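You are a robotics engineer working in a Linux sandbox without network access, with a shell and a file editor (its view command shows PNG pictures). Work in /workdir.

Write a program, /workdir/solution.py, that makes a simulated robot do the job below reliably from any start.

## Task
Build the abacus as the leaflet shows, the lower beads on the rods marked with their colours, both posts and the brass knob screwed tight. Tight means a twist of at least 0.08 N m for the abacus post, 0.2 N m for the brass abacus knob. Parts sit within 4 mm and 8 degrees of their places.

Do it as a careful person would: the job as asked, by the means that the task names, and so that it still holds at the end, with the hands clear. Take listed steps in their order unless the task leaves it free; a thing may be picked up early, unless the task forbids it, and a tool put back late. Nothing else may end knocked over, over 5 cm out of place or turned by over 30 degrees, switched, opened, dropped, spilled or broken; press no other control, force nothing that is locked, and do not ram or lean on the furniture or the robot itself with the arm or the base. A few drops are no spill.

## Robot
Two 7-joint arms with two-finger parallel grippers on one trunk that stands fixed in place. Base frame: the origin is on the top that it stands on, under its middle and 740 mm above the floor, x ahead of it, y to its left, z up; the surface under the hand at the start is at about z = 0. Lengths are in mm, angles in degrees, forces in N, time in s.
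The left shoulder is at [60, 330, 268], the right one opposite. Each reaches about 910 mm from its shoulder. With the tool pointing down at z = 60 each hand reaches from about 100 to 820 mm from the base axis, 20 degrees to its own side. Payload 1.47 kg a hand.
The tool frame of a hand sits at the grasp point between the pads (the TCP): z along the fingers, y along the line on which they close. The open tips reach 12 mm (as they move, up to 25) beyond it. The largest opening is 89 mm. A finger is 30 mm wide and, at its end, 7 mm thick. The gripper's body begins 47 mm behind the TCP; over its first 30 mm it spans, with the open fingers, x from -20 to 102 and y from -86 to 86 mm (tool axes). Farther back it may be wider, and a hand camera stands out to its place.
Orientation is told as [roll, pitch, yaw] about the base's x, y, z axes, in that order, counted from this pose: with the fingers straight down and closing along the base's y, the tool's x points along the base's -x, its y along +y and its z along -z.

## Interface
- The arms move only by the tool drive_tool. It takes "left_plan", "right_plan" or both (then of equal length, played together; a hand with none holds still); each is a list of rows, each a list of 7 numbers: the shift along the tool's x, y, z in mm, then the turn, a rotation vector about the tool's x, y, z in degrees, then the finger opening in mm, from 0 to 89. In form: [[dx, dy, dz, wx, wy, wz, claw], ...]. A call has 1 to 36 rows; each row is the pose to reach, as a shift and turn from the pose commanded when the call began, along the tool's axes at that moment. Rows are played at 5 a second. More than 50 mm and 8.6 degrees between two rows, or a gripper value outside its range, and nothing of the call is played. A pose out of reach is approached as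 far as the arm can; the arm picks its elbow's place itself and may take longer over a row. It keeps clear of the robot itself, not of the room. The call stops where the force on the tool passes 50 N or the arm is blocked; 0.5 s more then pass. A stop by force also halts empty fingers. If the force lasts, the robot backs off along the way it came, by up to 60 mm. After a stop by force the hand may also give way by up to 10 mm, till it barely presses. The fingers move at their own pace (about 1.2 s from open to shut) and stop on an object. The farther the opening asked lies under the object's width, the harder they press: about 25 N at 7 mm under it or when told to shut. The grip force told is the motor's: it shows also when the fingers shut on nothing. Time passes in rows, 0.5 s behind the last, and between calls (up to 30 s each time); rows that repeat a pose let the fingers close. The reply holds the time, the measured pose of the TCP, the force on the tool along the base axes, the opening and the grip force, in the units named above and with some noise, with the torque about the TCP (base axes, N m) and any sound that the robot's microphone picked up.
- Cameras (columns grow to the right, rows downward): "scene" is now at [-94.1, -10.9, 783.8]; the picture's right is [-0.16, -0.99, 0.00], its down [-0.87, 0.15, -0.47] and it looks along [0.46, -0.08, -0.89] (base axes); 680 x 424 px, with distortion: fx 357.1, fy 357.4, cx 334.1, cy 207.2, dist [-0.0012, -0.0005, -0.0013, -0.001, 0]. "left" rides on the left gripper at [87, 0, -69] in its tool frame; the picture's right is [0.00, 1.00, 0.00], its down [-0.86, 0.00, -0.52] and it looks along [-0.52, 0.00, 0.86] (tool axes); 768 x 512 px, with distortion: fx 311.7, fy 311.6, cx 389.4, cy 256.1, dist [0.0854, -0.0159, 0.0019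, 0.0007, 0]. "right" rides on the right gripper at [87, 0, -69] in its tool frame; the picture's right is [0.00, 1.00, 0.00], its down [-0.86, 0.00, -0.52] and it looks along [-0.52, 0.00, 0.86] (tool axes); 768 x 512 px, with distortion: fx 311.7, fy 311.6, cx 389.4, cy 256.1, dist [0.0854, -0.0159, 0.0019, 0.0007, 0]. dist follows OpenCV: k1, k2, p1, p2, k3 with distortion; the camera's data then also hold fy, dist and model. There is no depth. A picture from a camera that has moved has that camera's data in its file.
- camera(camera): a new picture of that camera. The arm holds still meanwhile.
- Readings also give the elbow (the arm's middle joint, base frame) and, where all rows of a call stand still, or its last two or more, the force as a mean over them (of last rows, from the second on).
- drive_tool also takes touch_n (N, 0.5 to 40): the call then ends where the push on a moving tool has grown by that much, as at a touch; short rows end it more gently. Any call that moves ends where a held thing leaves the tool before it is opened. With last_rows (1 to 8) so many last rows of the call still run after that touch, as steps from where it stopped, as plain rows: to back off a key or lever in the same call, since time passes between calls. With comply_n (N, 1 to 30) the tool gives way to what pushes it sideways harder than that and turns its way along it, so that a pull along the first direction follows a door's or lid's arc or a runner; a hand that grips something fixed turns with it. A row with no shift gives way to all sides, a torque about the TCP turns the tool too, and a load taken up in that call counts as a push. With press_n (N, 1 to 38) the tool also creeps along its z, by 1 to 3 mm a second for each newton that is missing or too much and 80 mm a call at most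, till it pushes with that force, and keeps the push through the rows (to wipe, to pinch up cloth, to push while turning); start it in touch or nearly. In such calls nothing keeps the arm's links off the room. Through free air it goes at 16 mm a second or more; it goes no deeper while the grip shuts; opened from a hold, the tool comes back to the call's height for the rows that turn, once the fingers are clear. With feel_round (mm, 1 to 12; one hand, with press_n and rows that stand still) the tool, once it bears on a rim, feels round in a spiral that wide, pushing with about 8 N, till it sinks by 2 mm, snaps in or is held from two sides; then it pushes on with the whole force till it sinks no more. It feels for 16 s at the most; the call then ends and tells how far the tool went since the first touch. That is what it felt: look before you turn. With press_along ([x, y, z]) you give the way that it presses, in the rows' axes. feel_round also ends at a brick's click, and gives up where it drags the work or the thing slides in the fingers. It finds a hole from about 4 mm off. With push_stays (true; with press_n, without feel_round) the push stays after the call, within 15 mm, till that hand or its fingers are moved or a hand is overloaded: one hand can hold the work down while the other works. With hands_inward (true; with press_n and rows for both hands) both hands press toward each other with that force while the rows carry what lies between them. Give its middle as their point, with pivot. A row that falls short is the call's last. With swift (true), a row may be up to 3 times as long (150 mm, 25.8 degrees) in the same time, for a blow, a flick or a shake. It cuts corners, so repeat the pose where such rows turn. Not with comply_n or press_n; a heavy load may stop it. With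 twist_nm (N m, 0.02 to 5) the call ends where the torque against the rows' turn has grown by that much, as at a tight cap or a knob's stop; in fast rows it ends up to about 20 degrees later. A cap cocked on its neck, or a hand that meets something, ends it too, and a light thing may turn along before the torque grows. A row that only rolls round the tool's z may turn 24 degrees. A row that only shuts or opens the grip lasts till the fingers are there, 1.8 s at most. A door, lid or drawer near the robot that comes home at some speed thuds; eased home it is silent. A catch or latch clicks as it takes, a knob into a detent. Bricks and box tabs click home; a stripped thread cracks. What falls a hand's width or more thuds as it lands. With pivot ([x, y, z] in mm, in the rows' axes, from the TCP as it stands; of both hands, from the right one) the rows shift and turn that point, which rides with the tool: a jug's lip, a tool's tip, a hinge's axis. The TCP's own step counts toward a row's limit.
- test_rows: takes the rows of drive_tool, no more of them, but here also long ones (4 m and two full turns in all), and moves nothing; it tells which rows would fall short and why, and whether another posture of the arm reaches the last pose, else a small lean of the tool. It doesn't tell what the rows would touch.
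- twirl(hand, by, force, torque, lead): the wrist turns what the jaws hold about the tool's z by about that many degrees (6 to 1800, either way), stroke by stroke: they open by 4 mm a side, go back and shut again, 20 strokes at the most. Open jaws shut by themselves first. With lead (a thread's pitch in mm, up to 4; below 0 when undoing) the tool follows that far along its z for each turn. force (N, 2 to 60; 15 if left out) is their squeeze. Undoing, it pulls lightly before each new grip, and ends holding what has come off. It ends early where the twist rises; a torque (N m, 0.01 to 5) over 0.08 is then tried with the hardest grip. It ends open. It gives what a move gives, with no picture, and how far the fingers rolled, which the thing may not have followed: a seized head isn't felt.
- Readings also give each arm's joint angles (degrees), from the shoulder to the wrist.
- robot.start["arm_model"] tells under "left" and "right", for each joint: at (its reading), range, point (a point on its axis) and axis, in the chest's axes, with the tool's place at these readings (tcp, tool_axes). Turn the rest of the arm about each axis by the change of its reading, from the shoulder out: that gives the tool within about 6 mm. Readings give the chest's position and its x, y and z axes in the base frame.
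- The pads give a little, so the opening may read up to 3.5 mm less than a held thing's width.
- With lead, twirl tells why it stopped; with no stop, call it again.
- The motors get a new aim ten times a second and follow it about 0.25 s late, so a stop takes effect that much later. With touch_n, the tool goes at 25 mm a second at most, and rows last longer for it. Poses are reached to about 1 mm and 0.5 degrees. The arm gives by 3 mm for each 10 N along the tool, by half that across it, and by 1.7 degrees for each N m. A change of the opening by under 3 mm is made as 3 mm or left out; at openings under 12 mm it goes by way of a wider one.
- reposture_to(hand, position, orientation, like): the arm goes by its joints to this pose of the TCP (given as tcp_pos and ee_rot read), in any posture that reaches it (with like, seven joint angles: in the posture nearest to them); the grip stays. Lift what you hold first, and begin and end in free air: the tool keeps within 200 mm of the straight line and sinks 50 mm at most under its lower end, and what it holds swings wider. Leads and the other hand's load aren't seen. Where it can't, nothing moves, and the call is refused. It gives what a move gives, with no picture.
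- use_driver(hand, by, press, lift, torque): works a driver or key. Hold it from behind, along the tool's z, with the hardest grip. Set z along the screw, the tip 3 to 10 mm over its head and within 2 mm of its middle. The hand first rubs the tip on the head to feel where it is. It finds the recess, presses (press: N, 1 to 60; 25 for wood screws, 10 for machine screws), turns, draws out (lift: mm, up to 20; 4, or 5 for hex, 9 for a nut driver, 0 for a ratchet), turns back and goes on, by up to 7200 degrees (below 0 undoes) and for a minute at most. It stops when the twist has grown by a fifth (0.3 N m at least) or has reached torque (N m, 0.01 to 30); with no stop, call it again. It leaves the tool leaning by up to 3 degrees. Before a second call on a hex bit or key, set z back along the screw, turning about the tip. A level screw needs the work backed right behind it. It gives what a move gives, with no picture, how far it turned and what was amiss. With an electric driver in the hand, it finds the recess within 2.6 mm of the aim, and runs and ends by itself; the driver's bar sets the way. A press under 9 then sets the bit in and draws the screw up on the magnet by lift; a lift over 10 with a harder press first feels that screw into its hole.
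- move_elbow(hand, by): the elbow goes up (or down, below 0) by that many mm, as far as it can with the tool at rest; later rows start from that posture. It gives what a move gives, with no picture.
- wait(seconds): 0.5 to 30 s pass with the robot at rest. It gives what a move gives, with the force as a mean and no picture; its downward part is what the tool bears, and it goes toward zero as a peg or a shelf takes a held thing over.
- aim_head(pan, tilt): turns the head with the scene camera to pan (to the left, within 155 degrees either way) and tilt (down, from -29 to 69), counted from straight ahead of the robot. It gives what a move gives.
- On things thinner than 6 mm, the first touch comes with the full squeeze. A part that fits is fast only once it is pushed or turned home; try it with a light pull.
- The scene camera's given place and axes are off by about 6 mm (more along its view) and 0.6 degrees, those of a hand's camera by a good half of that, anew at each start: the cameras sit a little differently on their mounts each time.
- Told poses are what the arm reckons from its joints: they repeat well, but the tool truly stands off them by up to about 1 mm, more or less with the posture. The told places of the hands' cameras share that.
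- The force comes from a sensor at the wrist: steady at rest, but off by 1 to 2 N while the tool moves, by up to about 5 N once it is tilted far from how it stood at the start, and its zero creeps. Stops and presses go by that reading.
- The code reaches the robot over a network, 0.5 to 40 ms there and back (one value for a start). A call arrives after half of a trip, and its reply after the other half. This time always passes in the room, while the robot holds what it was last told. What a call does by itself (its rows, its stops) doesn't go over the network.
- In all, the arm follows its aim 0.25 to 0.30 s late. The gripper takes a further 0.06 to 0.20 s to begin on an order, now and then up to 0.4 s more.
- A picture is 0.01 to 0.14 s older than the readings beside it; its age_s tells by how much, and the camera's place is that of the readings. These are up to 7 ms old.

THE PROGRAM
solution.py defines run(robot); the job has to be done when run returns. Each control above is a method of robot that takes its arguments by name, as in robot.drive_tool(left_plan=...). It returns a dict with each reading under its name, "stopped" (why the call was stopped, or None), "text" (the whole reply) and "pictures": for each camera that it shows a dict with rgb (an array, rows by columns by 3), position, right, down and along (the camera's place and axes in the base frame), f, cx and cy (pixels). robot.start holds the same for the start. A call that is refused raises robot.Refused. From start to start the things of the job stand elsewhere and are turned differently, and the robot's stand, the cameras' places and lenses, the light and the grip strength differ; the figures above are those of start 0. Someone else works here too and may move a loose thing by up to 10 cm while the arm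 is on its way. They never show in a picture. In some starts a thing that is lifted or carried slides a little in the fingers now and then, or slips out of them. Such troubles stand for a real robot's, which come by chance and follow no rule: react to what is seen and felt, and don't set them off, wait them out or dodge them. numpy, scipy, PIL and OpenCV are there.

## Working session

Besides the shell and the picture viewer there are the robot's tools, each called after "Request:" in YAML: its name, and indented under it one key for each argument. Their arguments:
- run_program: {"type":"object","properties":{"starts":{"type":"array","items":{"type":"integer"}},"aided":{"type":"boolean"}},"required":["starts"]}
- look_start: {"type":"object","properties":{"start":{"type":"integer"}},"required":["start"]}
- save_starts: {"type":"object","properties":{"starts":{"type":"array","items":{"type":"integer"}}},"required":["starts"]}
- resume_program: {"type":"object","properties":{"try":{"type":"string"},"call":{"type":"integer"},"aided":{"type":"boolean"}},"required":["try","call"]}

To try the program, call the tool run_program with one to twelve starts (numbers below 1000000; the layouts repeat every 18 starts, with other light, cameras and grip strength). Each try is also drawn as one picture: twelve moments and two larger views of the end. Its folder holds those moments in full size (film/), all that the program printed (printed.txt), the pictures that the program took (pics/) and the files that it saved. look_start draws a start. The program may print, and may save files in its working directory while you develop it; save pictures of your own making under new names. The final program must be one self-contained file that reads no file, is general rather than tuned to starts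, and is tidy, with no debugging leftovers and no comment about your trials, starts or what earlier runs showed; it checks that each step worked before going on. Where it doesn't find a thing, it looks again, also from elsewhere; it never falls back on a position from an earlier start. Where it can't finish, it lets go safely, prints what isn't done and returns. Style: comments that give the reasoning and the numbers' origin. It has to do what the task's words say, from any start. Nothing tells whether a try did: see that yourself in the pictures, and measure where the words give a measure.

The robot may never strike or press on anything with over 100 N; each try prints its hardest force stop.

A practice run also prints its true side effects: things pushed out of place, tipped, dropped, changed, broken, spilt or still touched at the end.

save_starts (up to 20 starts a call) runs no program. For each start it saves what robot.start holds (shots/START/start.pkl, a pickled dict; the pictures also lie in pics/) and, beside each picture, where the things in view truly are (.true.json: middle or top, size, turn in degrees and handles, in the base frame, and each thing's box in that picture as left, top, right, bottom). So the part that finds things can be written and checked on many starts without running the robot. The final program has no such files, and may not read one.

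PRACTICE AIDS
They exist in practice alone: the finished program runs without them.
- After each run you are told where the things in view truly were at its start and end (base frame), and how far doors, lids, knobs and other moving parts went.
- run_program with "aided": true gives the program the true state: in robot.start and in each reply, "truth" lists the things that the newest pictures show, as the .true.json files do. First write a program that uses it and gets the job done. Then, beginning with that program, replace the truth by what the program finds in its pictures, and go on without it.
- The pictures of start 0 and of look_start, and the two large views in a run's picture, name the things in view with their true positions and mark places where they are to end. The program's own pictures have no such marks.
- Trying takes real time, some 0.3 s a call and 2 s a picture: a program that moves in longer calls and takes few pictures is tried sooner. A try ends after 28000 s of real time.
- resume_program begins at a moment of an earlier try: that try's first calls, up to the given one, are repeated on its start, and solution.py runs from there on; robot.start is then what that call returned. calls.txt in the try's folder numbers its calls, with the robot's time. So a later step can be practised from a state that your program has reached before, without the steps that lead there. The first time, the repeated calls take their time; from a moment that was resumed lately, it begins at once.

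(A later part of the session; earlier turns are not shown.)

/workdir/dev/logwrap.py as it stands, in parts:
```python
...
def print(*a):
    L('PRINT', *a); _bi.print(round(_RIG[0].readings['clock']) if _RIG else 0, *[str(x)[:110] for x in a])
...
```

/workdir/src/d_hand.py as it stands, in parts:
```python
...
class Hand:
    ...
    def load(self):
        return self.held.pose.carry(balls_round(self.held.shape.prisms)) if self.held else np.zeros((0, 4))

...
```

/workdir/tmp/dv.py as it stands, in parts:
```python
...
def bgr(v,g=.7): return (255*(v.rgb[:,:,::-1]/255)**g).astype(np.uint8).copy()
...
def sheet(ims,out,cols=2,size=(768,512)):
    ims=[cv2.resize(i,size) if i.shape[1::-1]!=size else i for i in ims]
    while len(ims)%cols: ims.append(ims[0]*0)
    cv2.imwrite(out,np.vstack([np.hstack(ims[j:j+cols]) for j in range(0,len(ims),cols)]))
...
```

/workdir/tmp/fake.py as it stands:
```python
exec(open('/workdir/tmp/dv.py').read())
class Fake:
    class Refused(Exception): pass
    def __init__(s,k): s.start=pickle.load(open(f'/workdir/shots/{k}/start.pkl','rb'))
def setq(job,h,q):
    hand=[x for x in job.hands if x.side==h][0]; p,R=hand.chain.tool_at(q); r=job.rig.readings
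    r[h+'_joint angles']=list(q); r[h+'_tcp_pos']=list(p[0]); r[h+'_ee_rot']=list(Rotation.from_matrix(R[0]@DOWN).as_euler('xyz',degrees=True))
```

```bash
cd /workdir; cat src/c2_bench.py src/b2_parts.py; cat tmp/x_drop.py; cat tmp/t52.py
```

```text
# ------------------------------------------------------------------------- what stands where

class Part:
    def __init__(self, kind, pose, error=1., evidence=0.):
        self.kind, self.shape, self.pose = kind, SHAPES[kind], pose
        self.error, self.evidence = error, evidence

    @property
    def upright(self):
        """Its pose in the axes in which it is mounted."""
        return self.pose @ FALLEN if self.kind == 'fallen' else self.pose

    def is_like(self, other):
        """Whether one could be taken for the other: gloss turns the black rail as white as the beam."""
        return self.shape.tone == other.shape.tone or {self.kind, other.kind} == set(BARS)


def find_sheet(views, sheet, tone, xs, ys, band):
    """The place of a large flat rectangle, by the tone just inside and just outside its rim."""
    own, half, _ = sheet
    a = np.arange(0, 2 * np.pi, .1)
    way = np.zeros((len(a), 3))
    way[:, half > 1] = np.clip(1.5 * np.stack([np.cos(a), np.sin(a)], 1), -1, 1)
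    grid = np.stack(np.meshgrid(xs, ys, [0.]), -1).reshape(-1, 1, 3)
    score = 0
    for view in views:
        inner, outer = (view.project(grid + own(way * (half + k * band))) for k in (-1, 1))
        contrast = view.sample(view.tones[tone], inner) - view.sample(view.tones[tone], outer)
        score = score + (contrast * view.sample(view.free, inner) * view.sample(view.free, outer)).mean(1)
    if score.max() < .15 * len(views):
        return None
    return fit([(corners(sheet), tone)], Pose(grid[score.argmax(), 0]), views, [20, 20, 0, 0, 0, 2], 8)[0]


class Bench:
    """The room and the parts, as last seen."""

    def __init__(self, shoulders):
        self.shoulders = shoulders
        self.table = NEAR_TABLE
        self.leaflet = self.base = self.stand = None
        self.loose = []         # parts on the table or in the stand
        self.built = []         # (kind, pose in the base's axes) of what is mounted
        self.mirages = []       # parts that a closer look did not bear out

    def find_room(self, views):
        top = find_sheet(views, block(*2 * TABLE_HALF, 0, 0), 'top',
                         np.arange(100, 520, 12), np.arange(-400, 400, 12), 25)
        if top is not None:
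            self.table = top, TABLE_HALF
        self.leaflet = find_sheet(views, LEAFLET, 'white', np.arange(300, 800, 8), np.arange(-500, 500, 8), 12)
        return top is not None

    def trunk(self, margin):
        solids = Solids().add(Pose(), MAST, margin)
        for shoulder in self.shoulders:
            solids.add(flat(*shoulder[:2]), COLUMN, margin)
        return solids

    def furniture(self, margin):
        solids = Solids()
        if self.leaflet is not None:
            own, half, _ = LEAFLET      # thickened backward, to take in its rear flap
            solids.add(self.leaflet, [(own @ Pose([50, 0, 0]), half + [50, 0, 0], 0.)], margin + 6)
        if self.stand is not None:
            solids.add(self.stand, [block(112, 42, 0, 20)], margin / 3)
        return solids

    def walls(self):
        """The panelling stands close behind the table; at the sides there is a gap of about 100."""
        if self.table is NEAR_TABLE:
            return Solids()
        pose, (x, y) = self.table
        return Solids().add(pose, [block(400, 4000, -50, 2000, x=x + 200)]
                            + [block(4000, 400, -50, 2000, y=side * (y + 285)) for side in (-1, 1)], 10)

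    def abacus(self, margin):
        solids = Solids()
        if self.base is not None:
            solids.add(self.base, BASE_PRISMS, margin)
            for kind, seat in self.built:
                solids.add(self.base @ seat, SHAPES[kind].prisms, margin)
        return solids

    def obstacles(self, but=None, wide=0.):
        """All that the arm must clear in the room; wide adds to the margins of what is tall."""
        solids = Solids(self.furniture(8 + wide).items + self.walls().items + self.abacus(3 + wide).items)
        for part in self.loose:
            if part is not but:
                solids.add(part.pose, part.shape.prisms, 1 + min(part.error, 4) + wide * (part.kind == 'post'))
        return solids

    def extent(self):
        return self.table[0].p[:2], self.table[1]

    def on_table(self, point, inset=0.):
        pose, half = self.table
        return (np.abs(pose.inv()(point)[..., :2]) < half - inset).all(-1)

    def fit_base(self, view, pose, reach):
        """The base's pose from one view, starting nearby, and how well that view bears it out."""
        view = view.behind((kind, pose @ seat) for kind, seat in self.built)
        caught, support, _ = fit(PLATE_PIECES, pose, [view], ON_TABLE, reach)
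        bars = [(seat(vertices), None) for kind, seat in self.built if kind in BARS for vertices, _ in SHAPES[kind].lines]
        pose, whole = best_fit(PLATE_PIECES + ROD_PIECES + bars, (caught, pose), [view], ON_TABLE, 3)
        if self.base is None:       # only the labels tell its ends apart
            return pose, (support + fit(PLATE_PIECES[1:], pose, [view], np.zeros(6), 2)[1]) / 2
        return pose, max(support, whole)

    def find_base(self, view):
        """Follows the base in a view, or searches the table for it; returns whether it was seen."""
        best = self.fit_base(view, self.base, 9) if self.base else (None, 0.)
        if best[1] < .6:
            for _, pose in scan(view, 'black', (220, 90, 12, [12]), *self.extent(), 6, range(0, 180, 9), .2)[:3]:
                if self.on_table(pose.p) and self.trunk(0).distance(pose.p[None])[0] > 30:
                    for shift, turn in itertools.product((0, -9, 9), (0, 180)):
                        start = pose @ flat(shift, 0, turn)
                        if best[1] < .8 and (self.base is None or self.base.near(start, 200, 90)):
                            best = max(best, self.fit_base(view, start, 9), key=lambda pair: pair[1])
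        # A coarse view that only confirms the base leaves its finer measurement alone.
        if best[1] > .45 and not (self.base and view.error > 1 and self.base.near(best[0], view.error + 3, 4)):
            self.base = best[0]
        return best[1] > .45

    def label_colours(self, views):
        """Which colour is marked before each rod."""
        spots = np.stack(np.meshgrid(np.linspace(-15, 15, 7), np.linspace(-8, 8, 5), [0.]), -1).reshape(-1, 3)

        def shown(label, colour):
            return sum(v.sample(v.tones[colour], v.project((self.base @ label[0])(spots))[None]).mean() for v in views)
        return max(itertools.permutations(COLOURS[:3]), key=lambda order: sum(map(shown, LABELS, order)))

    def detect(self, view, kinds, centre, span, target=None):
        """The loose parts in a view, from a coarse scan that an outline fit then has to bear out."""
        screens = Solids(self.trunk(0).items + self.furniture(0).items + self.abacus(2).items[:2]
                         + self.abacus(2).items[len(BASE_PRISMS):])
        found = []
        for kind in kinds:
            shape = SHAPES[kind]
            long = shape.long
            starts = scan(view, shape.tone, shape.stencil, centre, span, 4.5 if long else 3,
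                          range(0, 180, 6) if long else (0,), .3)[:10]
            if target is not None and target.kind == kind:      # gloss may hide it from the scan
                shifts = (0, -6, 6) if kind == 'post' else (0,)
                starts += [(.75, flat(*target.pose.p[:2] + shift, target.pose.yaw))
                           for shift in itertools.product(shifts, shifts)]
            if kind == 'fallen':        # the scan does not tell its ends apart
                starts = [(score, pose @ flat(shift, 0, turn)) for score, pose in starts if score > .6
                          for shift in (0, -6, 6) for turn in (0, 180)]
            for score, pose in starts:
                middle = pose.p + np.mean(shape.stencil[3]) * UP
                way = middle - view.pose.p
                steep = -way[2] / norm(way)
                if steep < .33 or not self.on_table(pose.p, 30 if long else 10) or screens.hide(view.pose.p, middle):
                    continue
                scale = norm(way) / view.focal[0]       # mm per pixel
                pose, support = shape.fit(pose.moved(POST_IN_STAND * UP * (kind == 'post')), [view],
                                          ON_TABLE[:5] + [6 * long], max(3, (14 if kind == 'post' else 7) / scale))
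                if support > (.68 if kind == 'fallen' else .5) and support + score > (1.35 if long else 1.15):
                    found.append(Part(kind, pose, view.error + scale / steep, support + score - 1))
        # One thing can pass for several of its tone; the best supported reading explains the others.
        parts = []
        for part in sorted(found, key=lambda part: -part.evidence):
            rivals = Solids()
            for other in parts:
                if other.is_like(part):
                    rivals.add(other.pose, other.shape.prisms, 1)
            if not rivals.hide(view.pose.p, part.pose.p + np.mean(part.shape.stencil[3]) * UP):
                parts.append(part)
        return parts

    def observe(self, view, kinds, around=None, target=None):
        """Brings the loose parts up to date from a view; returns those that it shows."""
        shown = []
        for part in self.detect(view, kinds, *(self.extent() if around is None else (around[:2], (190, 190))), target):
            old = min((x for x in self.loose if x not in shown and x.is_like(part)),
                      key=lambda x: norm(x.pose.p - part.pose.p), default=None)
            apart = norm(old.pose.p - part.pose.p) if old else np.inf
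            if old is None or apart > 14 + part.error + old.error:
                if sum(x.is_like(part) and norm(x.pose.p - part.pose.p) < 30 for x in self.mirages) < 2:
                    self.loose.append(part)
                    shown.append(part)
                continue
            if part.error < 1.3 * old.error or apart > 2 * (part.error + old.error):
                old.kind, old.shape, old.pose, old.error = part.kind, part.shape, part.pose, part.error
            old.evidence += part.evidence
            shown.append(old)
        # A part is gone where its place shows bare table.
        for part in [x for x in self.loose if x not in shown and view.error < 6]:
            spots = np.array([(x, y, z) for x in (-5, 0, 5) for y in (-5, 0, 5) for z in part.shape.stencil[3]])
            bare = view.free * view.tones['top'] * (view.cover < 0)
            if view.sample(bare, view.project(part.pose(spots))[None]).mean() > .75:
                self.loose.remove(part)
        for a, b in itertools.combinations([part.pose.p for part in self.loose if part.kind == 'post'], 2):
            if abs(norm(a - b) - 60) < 8:       # the stand's holes are 60 apart
                self.stand = flat(*(a + b)[:2] / 2, np.degrees(np.arctan2(*(a - b)[1::-1])))
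        return shown

def scan(view, tone, stencil, centre, span, cell, yaws=(0,), least=.4):
    """Places on the table where a footprint is filled with a tone and its surroundings are not.

    stencil: length, width and corner radius of the footprint, and the heights at which it is looked for.
    Returns (score, pose) pairs, the best first.
    """
    length, width, corner, heights = stencil
    half = np.array([length, width]) / 2
    pad = int((norm(half - corner) + corner) / cell) + 7
    xs, ys = (c + cell * np.arange(-int(s / cell) - pad, int(s / cell) + pad + 1) for c, s in zip(centre, span))
    ground = np.stack(np.meshgrid(xs, ys, [0.], indexing='ij'), -1)[:, :, 0]
    shown = view.free * view.tones[tone]
    filled = np.mean([view.sample(shown, view.project(ground + z * UP)) for z in heights], 0)
    if filled.max() < least:
        return []
    around = cell * np.stack(np.meshgrid(*[np.arange(-pad, pad + 1)] * 2, indexing='ij'), -1)
    scores = []
    for yaw in yaws:
        d = rim_distance(around @ rot(z=yaw)[:2, :2], half, corner)
        inside, outside = d < -2.5, (d > 2 * cell) & (d < 5 * cell)
        kernel = (inside / inside.sum() - outside / outside.sum()).astype(np.float32)
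        scores.append(cv2.filter2D(filled, -1, kernel)[pad:-pad, pad:-pad])
    best, turn = np.max(scores, 0), np.argmax(scores, 0)
    size = 2 * int(max(width, 30) / 2 / cell) + 1
    peaks = np.argwhere((best > least) & (best == cv2.dilate(best, np.ones((size, size), np.uint8))))
    found = [(float(best[i, j]), flat(xs[i + pad], ys[j + pad], yaws[turn[i, j]])) for i, j in peaks]
    return sorted(found, key=lambda pair: -pair[0])


# ------------------------------------------------------------------------------------- parts
# All sizes were measured in calibrated pictures.  A part's axes sit at the middle of its
# underside, x along its length.

def lathe(*profile, x=0.):
    """Vertices of a turned piece from (diameter, height) pairs."""
    return np.vstack([corners(drum(d, z, z, x))[:24] for d, z in profile])


def rings(*profile, x=0.):
    """Creases and rims as pieces without a tone, from (diameter, height) pairs."""
    return [(lathe(ring, x=x), None) for ring in profile]


class Shape(namedtuple('Shape', 'prisms silhouette lines tone stencil width hold')):
    """prisms: its bulk.  silhouette, lines: the pieces for a first and for a final fit.
    tone, stencil: what scan looks for.  width: what the fingers close on.
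    hold: height of the TCP over its underside when it is gripped.
    """

    @property
    def long(self):
        return self.stencil[0] > self.stencil[1]

    def fit(self, pose, views, free, reach):
        """The silhouette draws the part in; shadow and gloss blur it, so rims and holes have the last word."""
        caught = fit(self.silhouette, pose, views, free, reach)[0]
        starts = [caught, pose]
        if self.long and free[1] > 3:       # a bar's shadow can pass for one of its sides
            starts += [caught @ flat(0, y) for y in (-3, 3, -6, 6)] + [fit(self.lines, pose, views, free, reach)[0]]
        return best_fit(self.lines, starts, views, free, 3)


RODS, POST_HOLES = (-44, 0, 44), (-81, 81)
ROD_TIPS = (192, 206, 192)
STRIP_TOP, BEAM_SEAT, RAIL_SEAT, KNOB_SEAT = 32, 130, 180, 194
POST_SEAT = 21          # underside of a post's stud when it is screwed home
POST_IN_STAND = 9
BEAD_HEIGHT = 20
LOW_HOLD = 26.5         # the finger tips then clear the table by 2 mm
COLOURS = ('green', 'yellow', 'blue', 'red')
BARS = ('beam', 'rail')


def bar(width, height, tone, holes):
    prism = block(190, width, 0, height)
    lines = [(corners(prism), None)] + [ring for x, d in holes for ring in rings((d, height), x=x)]
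    return Shape([prism], [(corners(prism), tone)], lines, tone, (190, width, 0, [height - 4]), width, LOW_HOLD)


def bead(colour):
    silhouette = [(lathe((18, 0), (36, 6), (36, 14), (18, 20)), colour)]
    return Shape([drum(36, 0, 20)], silhouette, silhouette + rings((36, 14), (18, 20), (10.3, 20)),
                 colour, (36, 36, 18, [10]), 36, LOW_HOLD)


KNOB_WALL = [(lathe((27.4, 4), (27.4, 16)), 'yellow')]
POST_SHAFT = [(lathe((16, 11), (16, 109)), 'dim'), (lathe((10, 109), (10, 159)), 'dim')]
POST_LINES = POST_SHAFT + rings((16, 109)) + [(lathe((5.6, 159), (5.6, 164), (2, 170)), None)]   # seen in the fingers
SHAPES = {colour: bead(colour) for colour in COLOURS}
SHAPES['beam'] = bar(26, 12, 'white', [(x, 7) for x in RODS] + [(x, 11) for x in POST_HOLES])
SHAPES['rail'] = bar(30, 14, 'dark', [(x, 7) for x in RODS + POST_HOLES])
SHAPES['knob'] = Shape([drum(28, 0, 16)], KNOB_WALL, KNOB_WALL + rings((27.4, 16)),
                       'yellow', (27, 27, 13.5, [10]), 27.5, LOW_HOLD)
SHAPES['post'] = Shape([drum(6, 0, 11), drum(16, 11, 109), drum(10, 109, 170)], POST_SHAFT, POST_SHAFT,
                       'dark', (16, 16, 8, range(25, 165, 18)), 10, 159)
# A post that has slipped from the fingers comes to lie on its shaft; here x points to its tip.
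FALLEN = Pose([-85, 0, 8], rot(y=90))
FALLEN_LINES = [(FALLEN(vertices), None) for vertices, _ in [*POST_SHAFT, POST_LINES[-1], (lathe((6, 0), (6, 11)), None)]]
SHAPES['fallen'] = Shape([block(170, 16, 0, 16)], [(vertices, 'dark') for vertices, _ in FALLEN_LINES[:2]], FALLEN_LINES,
                         'dark', (156, 14, 0, [8]), 16, LOW_HOLD)

LABELS = [block(34.4, 20.4, 16.2, 16.2, x, -29) for x in RODS]
PLATE_PIECES = [(corners(block(219, 89, 0, 14.3, corner=12)), 'black')] + [(corners(x), 'bright') for x in LABELS]
# Rods and holes are faint, so they only refine a fit; the rods reach up close to the camera.
ROD_PIECES = ([(lathe((6.1, STRIP_TOP), (6.1, 185.5), (1.5, 192), x=x), None) for x in RODS[::2]]
              + [(lathe((6, STRIP_TOP), (6, 204), (4, 206)), None)]
              + [(lathe((7.1, STRIP_TOP), x=x), None) for x in POST_HOLES])
BASE_PRISMS = ([block(220, 90, 0, 16, corner=12), block(190, 30, 16, STRIP_TOP)]
               + [drum(6, STRIP_TOP, tip, x) for x, tip in zip(RODS, ROD_TIPS)])

TABLE_HALF = np.array([440., 650.])
# The leaflet is an A3 sheet that leans back by 30 degrees from its lower edge.
LEAFLET = (Pose([74, 0, 129], rot(y=30)), np.array([.5, 210, 148.5]), 0.)
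ON_TABLE = [8, 8, 0, 0, 0, 6]       # a part that lies flat may only shift and turn

# dev only: lets the first post go on its way, and stops after the posts
_aim=Job.aim; _dropped=[]
def _aim2(self,hand,kind,seat):
    if kind=='post' and not _dropped:
        _dropped.append(1); rng=np.random.default_rng(int(abs(hand.pose.p[0]*1000)))
        d=(self.bench.base.p-hand.pose.p)*[1,1,0]*rng.uniform(.25,.7)
        hand.line(hand.order.moved(d)); hand.set_claw(30); hand.set_claw(0); raise Setback('DEV DROP')
    return _aim(self,hand,kind,seat)
Job.aim=_aim2
_mount=Job.mount
def _mount2(self,kind,seat,afresh):
    if kind!='post' or self.rig.readings['clock']>620: raise Unfinished('dev stop')
    return _mount(self,kind,seat,afresh)
Job.mount=_mount2
exec(open('/workdir/tmp/fake.py').read())
ims=[]
for a in sys.argv[1:]:
    run,n=a.split(':'); r,k=run.split('/'); v=load(f'runs/{r}_start{k}/p{int(n):03d}.pkl'); d=v.d
    job=Job(Fake(int(k)%18)); B=job.bench; P=lambda x:None if x is None else Pose(*x)
    B.table=(P(d['table'][0]),d['table'][1]); B.base=P(d['base']); B.leaflet=P(d['leaflet']); B.stand=P(d['stand']); B.built=[(k,P(p)) for k,p in d['built']]
    t=time.time(); F=B.detect(v,['post','fallen','rail','beam'],*B.extent()); im=bgr(v)
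    print(a,d['by'],[(x.kind,x.pose.p[:2].round(1).tolist(),round(x.pose.yaw,1),round(x.evidence,2)) for x in F],round(time.time()-t,1))
    for x in F: draw(im,v,x.shape.lines,x.pose,(255,255,0) if x.kind!='fallen' else (255,0,255))
    ims.append(im)
sheet(ims[:4],'tmp/o.png')
```

```bash
cd /workdir; for s in 3 0 9 13 17; do echo "== $s"; ls runs/022_start$s | head -5 | tr '\n' ' '; ls runs/022_start$s/*.pkl | wc -l; cat runs/022_start$s/printed.txt | cut -c1-200 | head -30; done; cat dev/logwrap.py
```

```text
== 3
calls.txt film film.png log.txt p001.pkl 39
86 Trying again: DEV DROP
355 Stopped: a post part within reach is not to be found. Not mounted: post, green, green, green, green, yellow, y
== 0
calls.txt film film.png log.txt p001.pkl 40
85 Trying again: DEV DROP
358 Stopped: a post part within reach is not to be found. Not mounted: post, green, green, green, green, yellow, y
== 9
calls.txt film film.png log.txt p001.pkl 43
110 Trying again: DEV DROP
376 Stopped: a post part within reach is not to be found. Not mounted: post, green, green, green, green, yellow, y
== 13
calls.txt film film.png log.txt p001.pkl 36
85 Trying again: DEV DROP
345 Stopped: a post part within reach is not to be found. Not mounted: post, green, green, green, green, yellow, y
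== 17
calls.txt film film.png log.txt p001.pkl 44
92 Trying again: DEV DROP
347 Trying again: no grip on a post part
acked(way.goal, 45), way.goal, step=5)
    ~~~~~~~~~^^^^^^^^^^^^^^^^^^^^^^^^^^^^^^^^^^^^^^^^
  File "solution.py", line 905, in feel
    return self.drive(self.rows(poses, step), touch_n=touch)
           ~~~~~~~~~~^^^^^^^^^^^^^^^^^^^^^^^^^^^^^^^^^^^^^^^
  File "solution.py", line 890, in drive
    stopped = self.rig.call('drive_tool', **self.plan(rows), **guards)
  File "solution.py", line 1612, in _call2
    try: s = _call(self, control, **kw)
             ~~~~~^^^^^^^^^^^^^^^^^^^^^
  File "solution.py", line 1029, in call
    self.readings = getattr(self.robot, control)(**arguments)
                    ~~~~~~~~~~~~~~~~~~~~~~~~~~~~^^^^^^^^^^^^^
    return self._answer()
           ~~~~~~~~~~~~^^
Refused: the rows must be a list of 1 to 36 entries


# ================= development logging (not part of the final program)
import pickle as _pk, time as _time, traceback as _tb, builtins as _bi, os as _os
np.set_printoptions(suppress=True, precision=1, linewidth=220)
_F = None; _N = [0, 0]; _T0 = _time.time(); _RIG = []
def L(*a):
    global _F
    if _F is None: _F = open('log.txt', 'w')
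    _bi.print(f"{_RIG[0].readings['clock']:7.1f}" if _RIG else '', *a, file=_F, flush=True)
def print(*a):
    L('PRINT', *a); _bi.print(round(_RIG[0].readings['clock']) if _RIG else 0, *[str(x)[:110] for x in a])
def _ps(p): return 'None' if p is None else f"{np.round(p.p,1)}{np.round(Rotation.from_matrix(p.R).as_euler('xyz',degrees=True),1)}"
_call = Rig.call
def _call2(self, control, **kw):
    if not _RIG: _RIG.append(self)
    try: s = _call(self, control, **kw)
    except self.robot.Refused as e:
        L('REFUSED', control, kw.get('hand'), np.round(kw.get('like', [0])), e); raise
    r = self.readings
    if control == 'wait': return s
    h = kw.get('hand') or ('left' if 'left_plan' in kw else 'right')
    L(f"  {control[:6]}{'*' if 'touch_n' in kw else ' '} {h[0]} {r[h+'_tcp_pos']} {r[h+'_ee_rot']} g{r[h+'_finger_gap']} F{r[h+'_force']} q{np.round(r[h+'_joint angles']).astype(int).tolist()}",
      {k: r[k] for k in ('heard', 'fingers rolled', 'strokes') if r.get(k)} or '', ('STOP ' + s[:150]) if s else '', f"twist {kw['twist_nm']}" if 'twist_nm' in kw else '',
      ('OFFLIKE ' + str(np.round(kw['like']))) if 'like' in kw and np.abs(np.array(kw['like']) - r[h+'_joint angles']).max() > 20 else '')
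    return s
Rig.call = _call2
_pic = Rig.picture
def _pic2(self, hand=None):
    got = {}; cam = self.robot.camera
    class Spy:
        def __getattr__(s, n, r=self.robot):
            if n != 'camera': return getattr(r, n)
            def f(**k): got.update(cam(**k)); return got
            return f
    real = self.robot; self.robot = Spy()
    try: v = _pic(self, hand)
    finally: self.robot = real
    _N[0] += 1; name = hand.side if hand else 'scene'; b = self.bench; pp = lambda p: None if p is None else (p.p, p.R)
    pic = dict(got['pictures'][name]); pic['png'] = cv2.imencode('.png', pic.pop('rgb'))[1]
    _pk.dump({'pic': pic, 'cam': name, 'read': {k: x for k, x in self.readings.items() if k not in ('pictures', 'truth')}, 'truth': got.get('truth'),
              'mount': pp(hand.mount) if hand else None, 'error': v.error, 'table': (pp(b.table[0]), b.table[1]), 'base': pp(b.base), 'leaflet': pp(b.leaflet), 'stand': pp(b.stand),
              'built': [(k, pp(p)) for k, p in b.built], 'loose': [(x.kind, pp(x.pose), x.error, x.evidence) for x in b.loose],
              'held': (hand.held.kind, pp(hand.held.pose)) if hand and hand.held else None, 'by': _tb.extract_stack()[-2].name}, open(f'p{_N[0]:03d}.pkl', 'wb'))
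    L(f'  PIC {_N[0]} {name} {_tb.extract_stack()[-2].name}')
    return v
Rig.picture = _pic2
_fit = fit
def fit(pieces, pose, views, free, reach=6, mount=None):
    r = _fit(pieces, pose, views, free, reach, mount); by = _tb.extract_stack(limit=2)[0].name
    if by == 'fit': by = _tb.extract_stack(limit=3)[0].name
    if by == '<genexpr>' and _tb.extract_stack(limit=3)[0].name == 'is_seated': L(f'    seatfit {r[1]:.2f}')
    if by in ('calibrate', 'sight'): L(f'    fit {by} sup {r[1]:.2f} step {pose.step_to(r[0])}', r[2] if mount else '')
    return r
def _trace(cls, name, show):
    f = getattr(cls, name)
    def g(self, *a, **k):
        t = _time.process_time()
        r = f(self, *a, **k); L(f'{name}:', show(self, a, r), f'({_time.process_time()-t:.1f}s)'); return r
    setattr(cls, name, g)
_trace(Bench, 'find_room', lambda s, a, r: f'{r} {_ps(s.table[0])} {_ps(s.leaflet)}')
_trace(Bench, 'find_base', lambda s, a, r: f'{r} {_ps(s.base)}')
_trace(Bench, 'fit_base', lambda s, a, r: f'{r[1]:.2f}')
_trace(Bench, 'observe', lambda s, a, r: f'{len(r)} shown of {len(s.loose)}')
_trace(Job, 'survey', lambda s, a, r: [(x.kind, *np.round(x.pose.p[:2]).astype(int).tolist(), round(float(x.evidence), 1)) for x in s.bench.loose])
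_trace(Job, 'best_grip', lambda s, a, r: r[0] and f'{r[0].kind} {_ps(r[0].pose)} ev {r[0].evidence:.1f} {r[1].hand.side} cost {r[1].cost:.0f} len {r[1].length} {_ps(Pose(r[1].goal.p, r[1].goal.R @ DOWN))}')
_trace(Job, 'measure', lambda s, a, r: f'{r} held {_ps(Pose(a[0].held.pose.p, a[0].held.pose.R @ DOWN))}')
_trace(Job, 'insert', lambda s, a, r: f'{a[1]} at {_ps(s.bench.base.inv() @ a[0].pose @ a[0].held.upright)}')
_trace(Job, 'mount', lambda s, a, r: f'DONE {a[0]} {a[1].p} real {_time.time()-_T0:.0f}')
_trace(Job, 'is_seated', lambda s, a, r: r)
_trace(Job, 'clinch', lambda s, a, r: r)
_run = run
def run(robot):
    tr = robot.test_rows
    class Spy:
        def __getattr__(s, n):
            if n != 'test_rows': return getattr(robot, n)
            def f(**k):
                r = tr(**k); L('  test_rows', r['text'][:300]); return r
            return f
    try: _run(Spy())
    except Exception: L(_tb.format_exc()); _bi.print(_tb.format_exc()[-900:])
```

```bash
cd /workdir; for s in 3 0 9 13; do echo "== $s"; grep -n -A14 "DEV DROP" runs/022_start$s/log.txt | cut -c1-170 | head -16; grep -E "best_grip|observe" runs/022_start$s/log.txt | tail -8 | cut -c1-150; done; ls runs/022_start3 runs/022_start3/film | tr '\n' ' '
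```

```text
== 3
87:   85.5 PRINT Trying again: DEV DROP
88-   86.9   drive_  r [436.8, -304.8, 407.8] [0.1, -0.1, 14.7] g18.8 F[-0.1, 0.1, 0.1] q[11, -18, -6, 105, -2, 92, 171]    
89-   87.9   PIC 14 right recover
90-   87.9 observe: 10 shown of 20 (0.6s)
91-   87.9 best_grip: post [ 469.5 -470.     9. ][0. 0. 0.] ev 2.9 right cost 3 len 240.0 [ 469.5 -470.   168. ][ 0.  0. 15.] (0.1s)
92-   89.8   drive_  r [436.8, -304.8, 407.8] [0.1, -0.1, 14.7] g23.9 F[0.1, 0.2, 0.0] q[11, -18, -6, 105, -2, 92, 171]    
93-   91.3   repost  r [469.0, -470.2, 227.6] [0.0, 0.0, 15.1] g23.9 F[-0.1, 0.2, 0.0] q[-19, -7, 0, 125, 0, 62, 146]    
94-   92.3   PIC 15 right pick
95-   92.3 observe: 4 shown of 20 (0.4s)
96-   92.3 best_grip: post [ 469.7 -469.8    9. ][0. 0. 0.] ev 3.4 right cost 1 len 240.0 [ 469.7 -469.8  168. ][ 0.  0. 15.] (0.1s)
97-   93.9   PIC 16 right sight
98-   97.0   drive_  r [469.9, -469.8, 228.0] [0.0, 0.0, 104.9] g23.9 F[-0.1, 0.3, 0.0] q[-14, -7, -4, 124, -1, 62, 57]    
99-   98.1   PIC 17 right sight
100-  101.1   drive_  r [469.7, -470.1, 227.7] [-0.1, 0.0, 14.8] g23.9 F[0.0, 0.1, 0.1] q[-19, -7, 0, 124, 0, 62, 146]    
101-  101.1     fit sight sup 0.76 step [0.3 0.  0.  0.  0.  0. ] 
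  333.9 observe: 14 shown of 18 (0.6s)
  333.9 best_grip: None (0.0s)
  343.7 observe: 14 shown of 19 (1.2s)
  343.7 best_grip: None (0.1s)
  349.2 observe: 16 shown of 20 (1.4s)
  349.2 best_grip: None (0.1s)
  355.1 observe: 10 shown of 20 (0.6s)
  355.1 best_grip: None (0.1s)
== 0
83:   84.6 PRINT Trying again: DEV DROP
84-   85.8   drive_  r [467.4, -268.2, 407.9] [0.0, 0.0, 30.1] g18.8 F[0.3, 0.0, 0.1] q[13, -11, -4, 99, -1, 92, 159]    
85-   86.8   PIC 14 right recover
86-   86.8 observe: 13 shown of 23 (0.7s)
87-   86.8 best_grip: post [ 519.9 -310.6    9. ][0. 0. 0.] ev 2.0 right cost 3 len 240.0 [ 519.9 -310.6  168. ][ 0.  0. 60.] (0.1s)
88-   89.3   drive_  r [467.4, -268.2, 407.9] [0.0, 0.0, 30.1] g24.0 F[0.3, 0.0, 0.0] q[13, -11, -4, 99, -1, 92, 159]    
89-   90.8   drive_  r [520.2, -311.1, 228.5] [-0.1, 0.1, 60.0] g24.0 F[0.4, 0.0, 0.5] q[11, -2, -9, 119, 0, 63, 123]    
90-   91.9   PIC 15 right pick
91-   91.9 observe: 3 shown of 23 (0.4s)
92-   91.9 best_grip: post [ 520.1 -310.5    9. ][0. 0. 0.] ev 2.5 right cost 1 len 240.0 [ 520.1 -310.5  168. ][ 0.  0. 60.] (0.1s)
93-   93.5   PIC 16 right sight
94-   96.5   drive_  r [519.7, -310.9, 227.9] [-0.1, 0.1, 150.0] g24.0 F[0.1, 0.2, 0.1] q[12, -2, -9, 119, 0, 63, 33]    
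95-   97.6   PIC 17 right sight
96-  100.6   drive_  r [520.5, -310.3, 227.4] [-0.2, 0.2, 60.0] g24.0 F[0.0, 0.0, 0.1] q[10, -2, -7, 119, 0, 63, 123]    
97-  100.6     fit sight sup 0.60 step [-0.   0.1  0.   0.   0.   0. ] 
  337.4 observe: 15 shown of 24 (0.7s)
  337.4 best_grip: None (0.3s)
  347.5 observe: 13 shown of 24 (0.7s)
  347.5 best_grip: None (0.3s)
  352.7 observe: 15 shown of 24 (0.7s)
  352.7 best_grip: None (0.3s)
  357.9 observe: 13 shown of 24 (0.6s)
  357.9 best_grip: None (0.3s)
== 9
106:  110.0 PRINT Trying again: DEV DROP
107-  111.1   drive_  l [478.0, 252.4, 408.5] [0.0, 0.0, 74.9] g18.8 F[-0.4, 0.4, -0.1] q[18, -8, -6, 96, -1, 92, -94]    
108-  112.1   PIC 18 left recover
109-  112.1 observe: 12 shown of 23 (1.0s)
110-  112.1 best_grip: post [520.1 -69.8   9. ][0. 0. 0.] ev 2.3 left cost 5 len 210.0 [520.1 -69.8 168. ][ 0.  0. 75.] (0.1s)
111-  114.2   drive_  l [478.0, 252.4, 408.5] [0.0, 0.0, 74.9] g24.1 F[-0.3, 0.2, 0.1] q[18, -8, -6, 96, -1, 92, -94]    
112-  116.6   drive_  l [520.8, -70.1, 228.3] [0.0, -0.1, 75.0] g24.1 F[-0.5, 0.3, 0.2] q[38, 28, 4, 79, -2, 73, -63]    
113-  117.6   PIC 19 left pick
114-  117.6 observe: 3 shown of 23 (0.3s)
115-  117.6 best_grip: post [520.  -69.4   9. ][0. 0. 0.] ev 2.6 left cost 3 len 210.0 [520.  -69.4 168. ][ 0.  0. 75.] (0.1s)
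116-  119.0   PIC 20 left sight
117-  122.0   drive_  l [520.6, -69.0, 227.8] [-0.1, 0.0, -14.9] g24.1 F[-0.3, 0.2, 0.4] q[26, 29, 20, 79, -10, 73, -148]    
118-  123.0   PIC 21 left sight
119-  126.0   drive_  l [520.1, -69.1, 227.8] [0.1, -0.3, 75.1] g24.1 F[-0.5, 0.1, 0.2] q[38, 28, 4, 79, -2, 73, -63]    
120-  126.0     fit sight sup 0.66 step [ 0.  -0.1  0.   0.   0.   0. ] 
  354.2 observe: 6 shown of 25 (1.0s)
  354.2 best_grip: None (0.2s)
  364.4 observe: 10 shown of 25 (1.3s)
  364.4 best_grip: None (0.2s)
  370.0 observe: 10 shown of 25 (1.2s)
  370.0 best_grip: None (0.2s)
  375.5 observe: 17 shown of 25 (1.2s)
  375.5 best_grip: None (0.2s)
== 13
86:   85.0 PRINT Trying again: DEV DROP
87-   86.2   drive_  r [353.2, -210.3, 407.5] [0.2, 0.0, 90.1] g18.9 F[0.2, 0.2, 0.3] q[-9, -31, 21, 114, 11, 96, 100]    
88-   87.2   PIC 14 right recover
89-   87.2 observe: 13 shown of 22 (0.9s)
90-   87.2 best_grip: post [ 369.6 -358.6    9. ][0. 0. 0.] ev 2.4 right cost 10 len 240.0 [ 369.6 -358.6  168. ][ 0.  0. 90.] (0.1s)
91-   89.4   drive_  r [353.2, -210.3, 407.4] [0.2, 0.0, 90.1] g24.0 F[0.2, 0.1, 0.2] q[-9, -31, 21, 114, 11, 96, 100]    
92-   91.2   drive_  r [369.8, -359.1, 227.9] [-0.1, 0.0, 90.1] g24.0 F[0.3, -0.1, 0.2] q[-15, -32, 8, 146, 5, 66, 80]    
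93-   92.2   PIC 15 right pick
94-   92.2 observe: 3 shown of 22 (0.5s)
95-   92.2 best_grip: post [ 370.3 -359.5    9. ][0. 0. 0.] ev 2.7 right cost 10 len 240.0 [ 370.3 -359.5  168. ][ 0.  0. 90.] (0.1s)
96-   93.9   PIC 16 right sight
97-   96.9   drive_  r [370.5, -359.1, 228.5] [-0.1, 0.4, 180.0] g24.0 F[0.2, -0.1, 0.1] q[4, -32, -8, 146, -4, 66, -1]    
98-   98.0   PIC 17 right sight
99-  101.0   drive_  r [370.5, -359.3, 228.8] [-0.1, 0.1, 89.7] g24.0 F[0.3, -0.2, 0.2] q[-16, -32, 9, 146, 5, 66, 80]    
100-  101.0     fit sight sup 0.55 step [-0.  -0.2  0.   0.   0.   0. ] 
  321.9 observe: 16 shown of 23 (1.6s)
  321.9 best_grip: None (0.2s)
  333.2 observe: 6 shown of 23 (1.5s)
  333.2 best_grip: None (0.2s)
  339.2 observe: 13 shown of 23 (1.7s)
  339.2 best_grip: None (0.2s)
  345.4 observe: 11 shown of 23 (0.7s)
  345.4 best_grip: None (0.2s)
runs/022_start3: calls.txt film film.png log.txt p001.pkl p002.pkl p003.pkl p004.pkl p005.pkl p006.pkl p007.pkl p008.pkl p009.pkl p010.pkl p011.pkl p012.pkl p013.pkl p014.pkl p015.pkl p016.pkl p017.pkl p018.pkl p019.pkl p020.pkl p021.pkl p022.pkl p023.pkl p024.pkl p025.pkl p026.pkl p027.pkl p028.pkl p029.pkl p030.pkl p031.pkl p032.pkl p033.pkl p034.pkl p035.pkl p036.pkl p037.pkl p038.pkl p039.pkl pics printed.txt solution.py  runs/022_start3/film: 00_0s.png 01_12s.png 02_39s.png 03_67s.png 04_87s.png 05_112s.png 06_138s.png 07_189s.png 08_236s.png 09_254s.png 10_320s.png 11_361s.png 
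```

```bash
cd /workdir; cat > tmp/t53.py <<'E'
exec(open('/workdir/tmp/fake.py').read())
import glob,pickle
ims=[]
for a in sys.argv[1:]:
    r,k=a.split('/'); fs=sorted(glob.glob(f'runs/{r}_start{k}/p*.pkl'))
    L=[(f,pickle.load(open(f,'rb'))) for f in fs]
    sc=[f for f,d in L if d['cam']=='scene']
    f=sc[-1]; v=load(f); d=v.d
    print(a,f,[ (t['name'],t.get('middle') or t.get('top'),t.get('size'),t.get('turn'), t.get('tilt')) for t in (d['truth'] or []) if 'post' in t['name']], [(k,np.round(p[0]).tolist()) for k,p,_,_ in d['loose'] if k in('post','fallen')])
    ims.append(bgr(v))
sheet(ims[:4],'tmp/o.png')
E
python tmp/t53.py 022/3 022/0 022/9 022/13
```

```text
022/3 runs/022_start3/p021.pkl [] [('post', [109.0, -422.0, 9.0])]
022/0 runs/022_start0/p022.pkl [] [('post', [-10.0, -248.0, 9.0]), ('post', [19.0, -237.0, 9.0])]
022/9 runs/022_start9/p025.pkl [] [('fallen', [550.0, 223.0, 0.0])]
022/13 runs/022_start13/p022.pkl [] []
```

View /workdir/tmp/o.png

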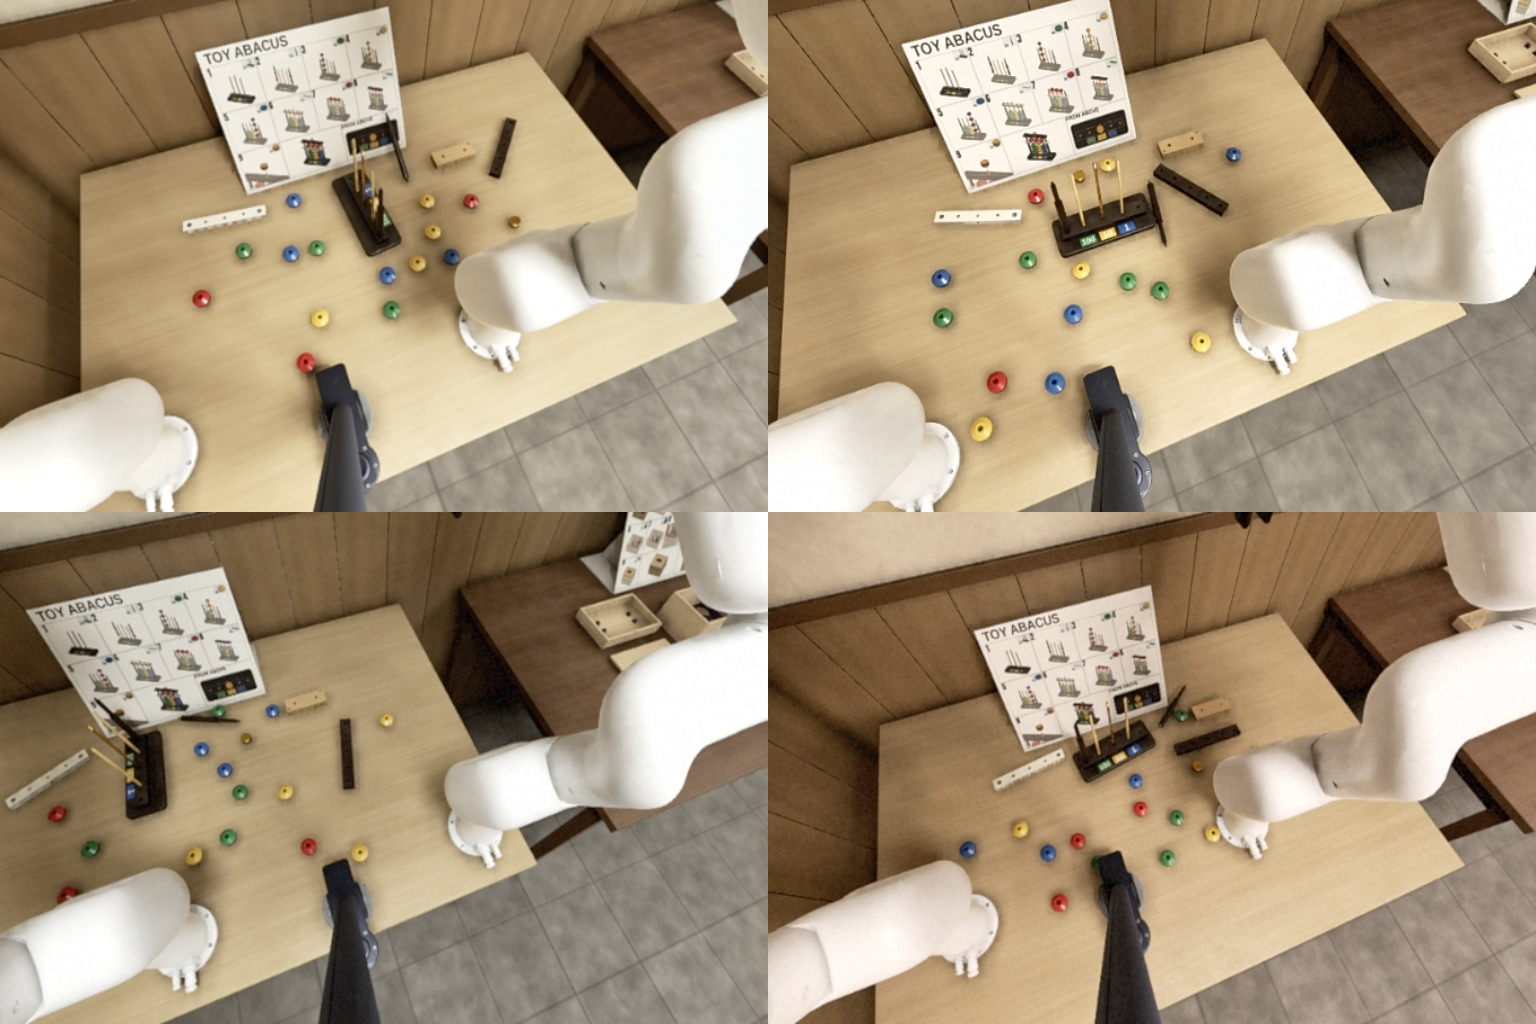

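```bash
cd /workdir; python tmp/t52.py 022/3:21 022/0:22 022/9:25 022/13:22; cat tmp/fake.py; cat tmp/t51.py; for s in 3 0 9 13; do python - <<E
import pickle,glob,numpy as np
fs=sorted(glob.glob('runs/022_start$s/p*.pkl'))
for f in fs[12:]:
    d=pickle.load(open(f,'rb'))
    print(f[-7:-4],d['cam'][0],[(k,np.round(p[0][:2]).astype(int).tolist(),round(float(e),1)) for k,p,_,e in d['loose'] if k in('post','fallen')],end='; ') if int(f[-7:-4])%4==2 else 0
print()
for f in fs[::-1]:
    d=pickle.load(open(f,'rb'))
    t=[t for t in (d['truth'] or []) if 'post' in str(t.get('name'))]
    if t: print(t); break
E
done
```

```text
022/3:21 head_views [('rail', [450.9, -569.9], np.float64(138.5), np.float64(0.85)), ('fallen', [518.4, -305.0], np.float64(-7.0), np.float64(0.65))] 1.1
022/0:22 head_views [('rail', [401.8, -315.2], np.float64(34.8), np.float64(0.97)), ('fallen', [369.7, -219.8], np.float64(172.2), np.float64(0.64)), ('fallen', [409.2, -289.4], np.float64(32.9), np.float64(0.41))] 1.1
022/9:25 head_views [('rail', [345.0, -98.4], np.float64(165.6), np.float64(0.73))] 0.9
022/13:22 head_views [('fallen', [427.2, -298.2], np.float64(-49.9), np.float64(0.78)), ('rail', [294.5, -347.1], np.float64(89.4), np.float64(0.7)), ('beam', [451.2, -173.8], np.float64(90.7), np.float64(0.43))] 1.2
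exec(open('/workdir/tmp/dv.py').read())
class Fake:
    class Refused(Exception): pass
    def __init__(s,k): s.start=pickle.load(open(f'/workdir/shots/{k}/start.pkl','rb'))
def setq(job,h,q):
    hand=[x for x in job.hands if x.side==h][0]; p,R=hand.chain.tool_at(q); r=job.rig.readings
    r[h+'_joint angles']=list(q); r[h+'_tcp_pos']=list(p[0]); r[h+'_ee_rot']=list(Rotation.from_matrix(R[0]@DOWN).as_euler('xyz',degrees=True))
exec(open('/workdir/tmp/fake.py').read())
# offline grip planner on the surveyed scenes of real runs
for run in sys.argv[1:]:
    k=int(run.split('start')[1])%18
    for f in sorted(glob.glob(f'runs/{run}/p*.pkl')):
        d=pickle.load(open(f,'rb'))
        if d['by']=='pick': break
    job=Job(Fake(k)); B=job.bench; P=lambda x:None if x is None else Pose(*x)
    B.table=(P(d['table'][0]),d['table'][1]); B.base=P(d['base']); B.leaflet=P(d['leaflet']); B.stand=P(d['stand'])
    B.loose=[Part(n,Pose(*p),1.,ev) for n,p,e,ev in d['loose'] if n!='post' and ev>.6]
    B.built=[('post',flat(x,0,z=POST_SEAT)) for x in POST_HOLES]
    for h in CH: setq(job,h,PARK)
    out=[''.join(h.side[0] for h in job.hands if job.placing(h,kind,flat(x,0),grip_pose(SHAPES[kind]).inv())) for kind,x in (('green',-44),('blue',44),('beam',0),('knob',0))]
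    print(run,B.base.p[:2].round(),round(B.base.yaw),out,len(B.loose)); bu=[h for h in job.hands if h.side[0] in out[0]]
    O=COLOURS[:3]+('beam','red','rail','knob'); ALL=list(B.loose)
    for p in ALL:
        B.loose=[x for x in ALL if O.index(x.kind)>O.index(p.kind)]
        if any(job.grips(h,p,UPRIGHT,[0]) for h in bu): continue
        t0=time.time(); W=[w for h in job.hands for w in job.grips(h,p,AWKWARD.get(p.kind,LEANING),SWIVELS)]; w=cheapest(W)
        print('    ',p.kind,p.pose.p[:2].round(),len(W),None if w is None else (w.hand.side,round(w.cost),int(w.length),round(np.degrees(np.arcsin(w.goal.R[2,0]))),round(norm((w.goal.p-p.pose.p)[:2]))),round(time.time()-t0,1))
014 r [('post', [470, -470], 2.3), ('post', [109, -422], 0.2)]; 018 r [('post', [109, -422], 0.2)]; 022 l [('post', [109, -422], 0.2)]; 026 r [('post', [109, -422], 0.2)]; 030 l [('post', [109, -422], 0.2)]; 034 l [('post', [109, -422], 0.2)]; 038 r [('fallen', [516, -324], 0.5)]; 
014 r [('post', [520, -311], 1.5), ('post', [-10, -248], 0.3), ('post', [19, -237], 0.2), ('post', [-52, -238], 0.3)]; 018 r [('post', [-10, -248], 0.3), ('post', [19, -237], 0.2), ('post', [-52, -238], 0.3)]; 022 s [('post', [-10, -248], 0.3), ('post', [19, -237], 0.2)]; 026 r [('post', [-10, -248], 0.3), ('post', [19, -237], 0.2)]; 030 l [('post', [-10, -248], 0.3), ('post', [19, -237], 0.2)]; 034 r [('post', [-10, -248], 0.3), ('post', [19, -237], 0.2)]; 038 r [('post', [-10, -248], 0.3), ('post', [19, -237], 0.2)]; 
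014 l [('post', [520, -9], 2.9), ('post', [520, -69], 2.0)]; 018 l [('post', [520, -70], 2.3)]; 022 l [('fallen', [550, 223], 0.8)]; 026 l [('fallen', [550, 223], 1.6)]; 030 r [('fallen', [550, 223], 3.2), ('fallen', [324, -79], 0.7)]; 034 l [('fallen', [561, 216], 5.3), ('fallen', [328, -81], 1.1), ('fallen', [593, 274], 0.4), ('fallen', [544, -18], 0.5), ('fallen', [544, 612], 0.5)]; 038 l [('fallen', [565, 226], 5.9), ('fallen', [325, -80], 1.4), ('fallen', [593, 274], 0.4), ('fallen', [544, -20], 0.9), ('fallen', [544, 612], 0.5)]; 042 r [('fallen', [557, 220], 8.1), ('fallen', [325, -80], 1.4), ('fallen', [593, 274], 0.4), ('fallen', [544, 612], 0.5)]; 
014 r [('post', [370, -359], 2.4), ('post', [369, -383], 0.5)]; 018 r [('post', [369, -383], 0.5)]; 022 s []; 026 r [('fallen', [425, -293], 1.4), ('fallen', [505, 158], 0.4)]; 030 r [('fallen', [420, -290], 3.8), ('fallen', [505, 158], 0.4), ('fallen', [312, -358], 0.8)]; 034 r [('fallen', [422, -289], 5.1), ('fallen', [505, 158], 0.4), ('fallen', [312, -358], 0.8), ('fallen', [396, -352], 0.4)]; 
[{'name': 'abacus post', 'centre': [329.0, -10.0, 106.0], 'size': [16.0, 16.0, 170.0], 'yaw': 163.0, 'tilt': 0, 'foot_top_z': [21.0, 191.0]}]
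```

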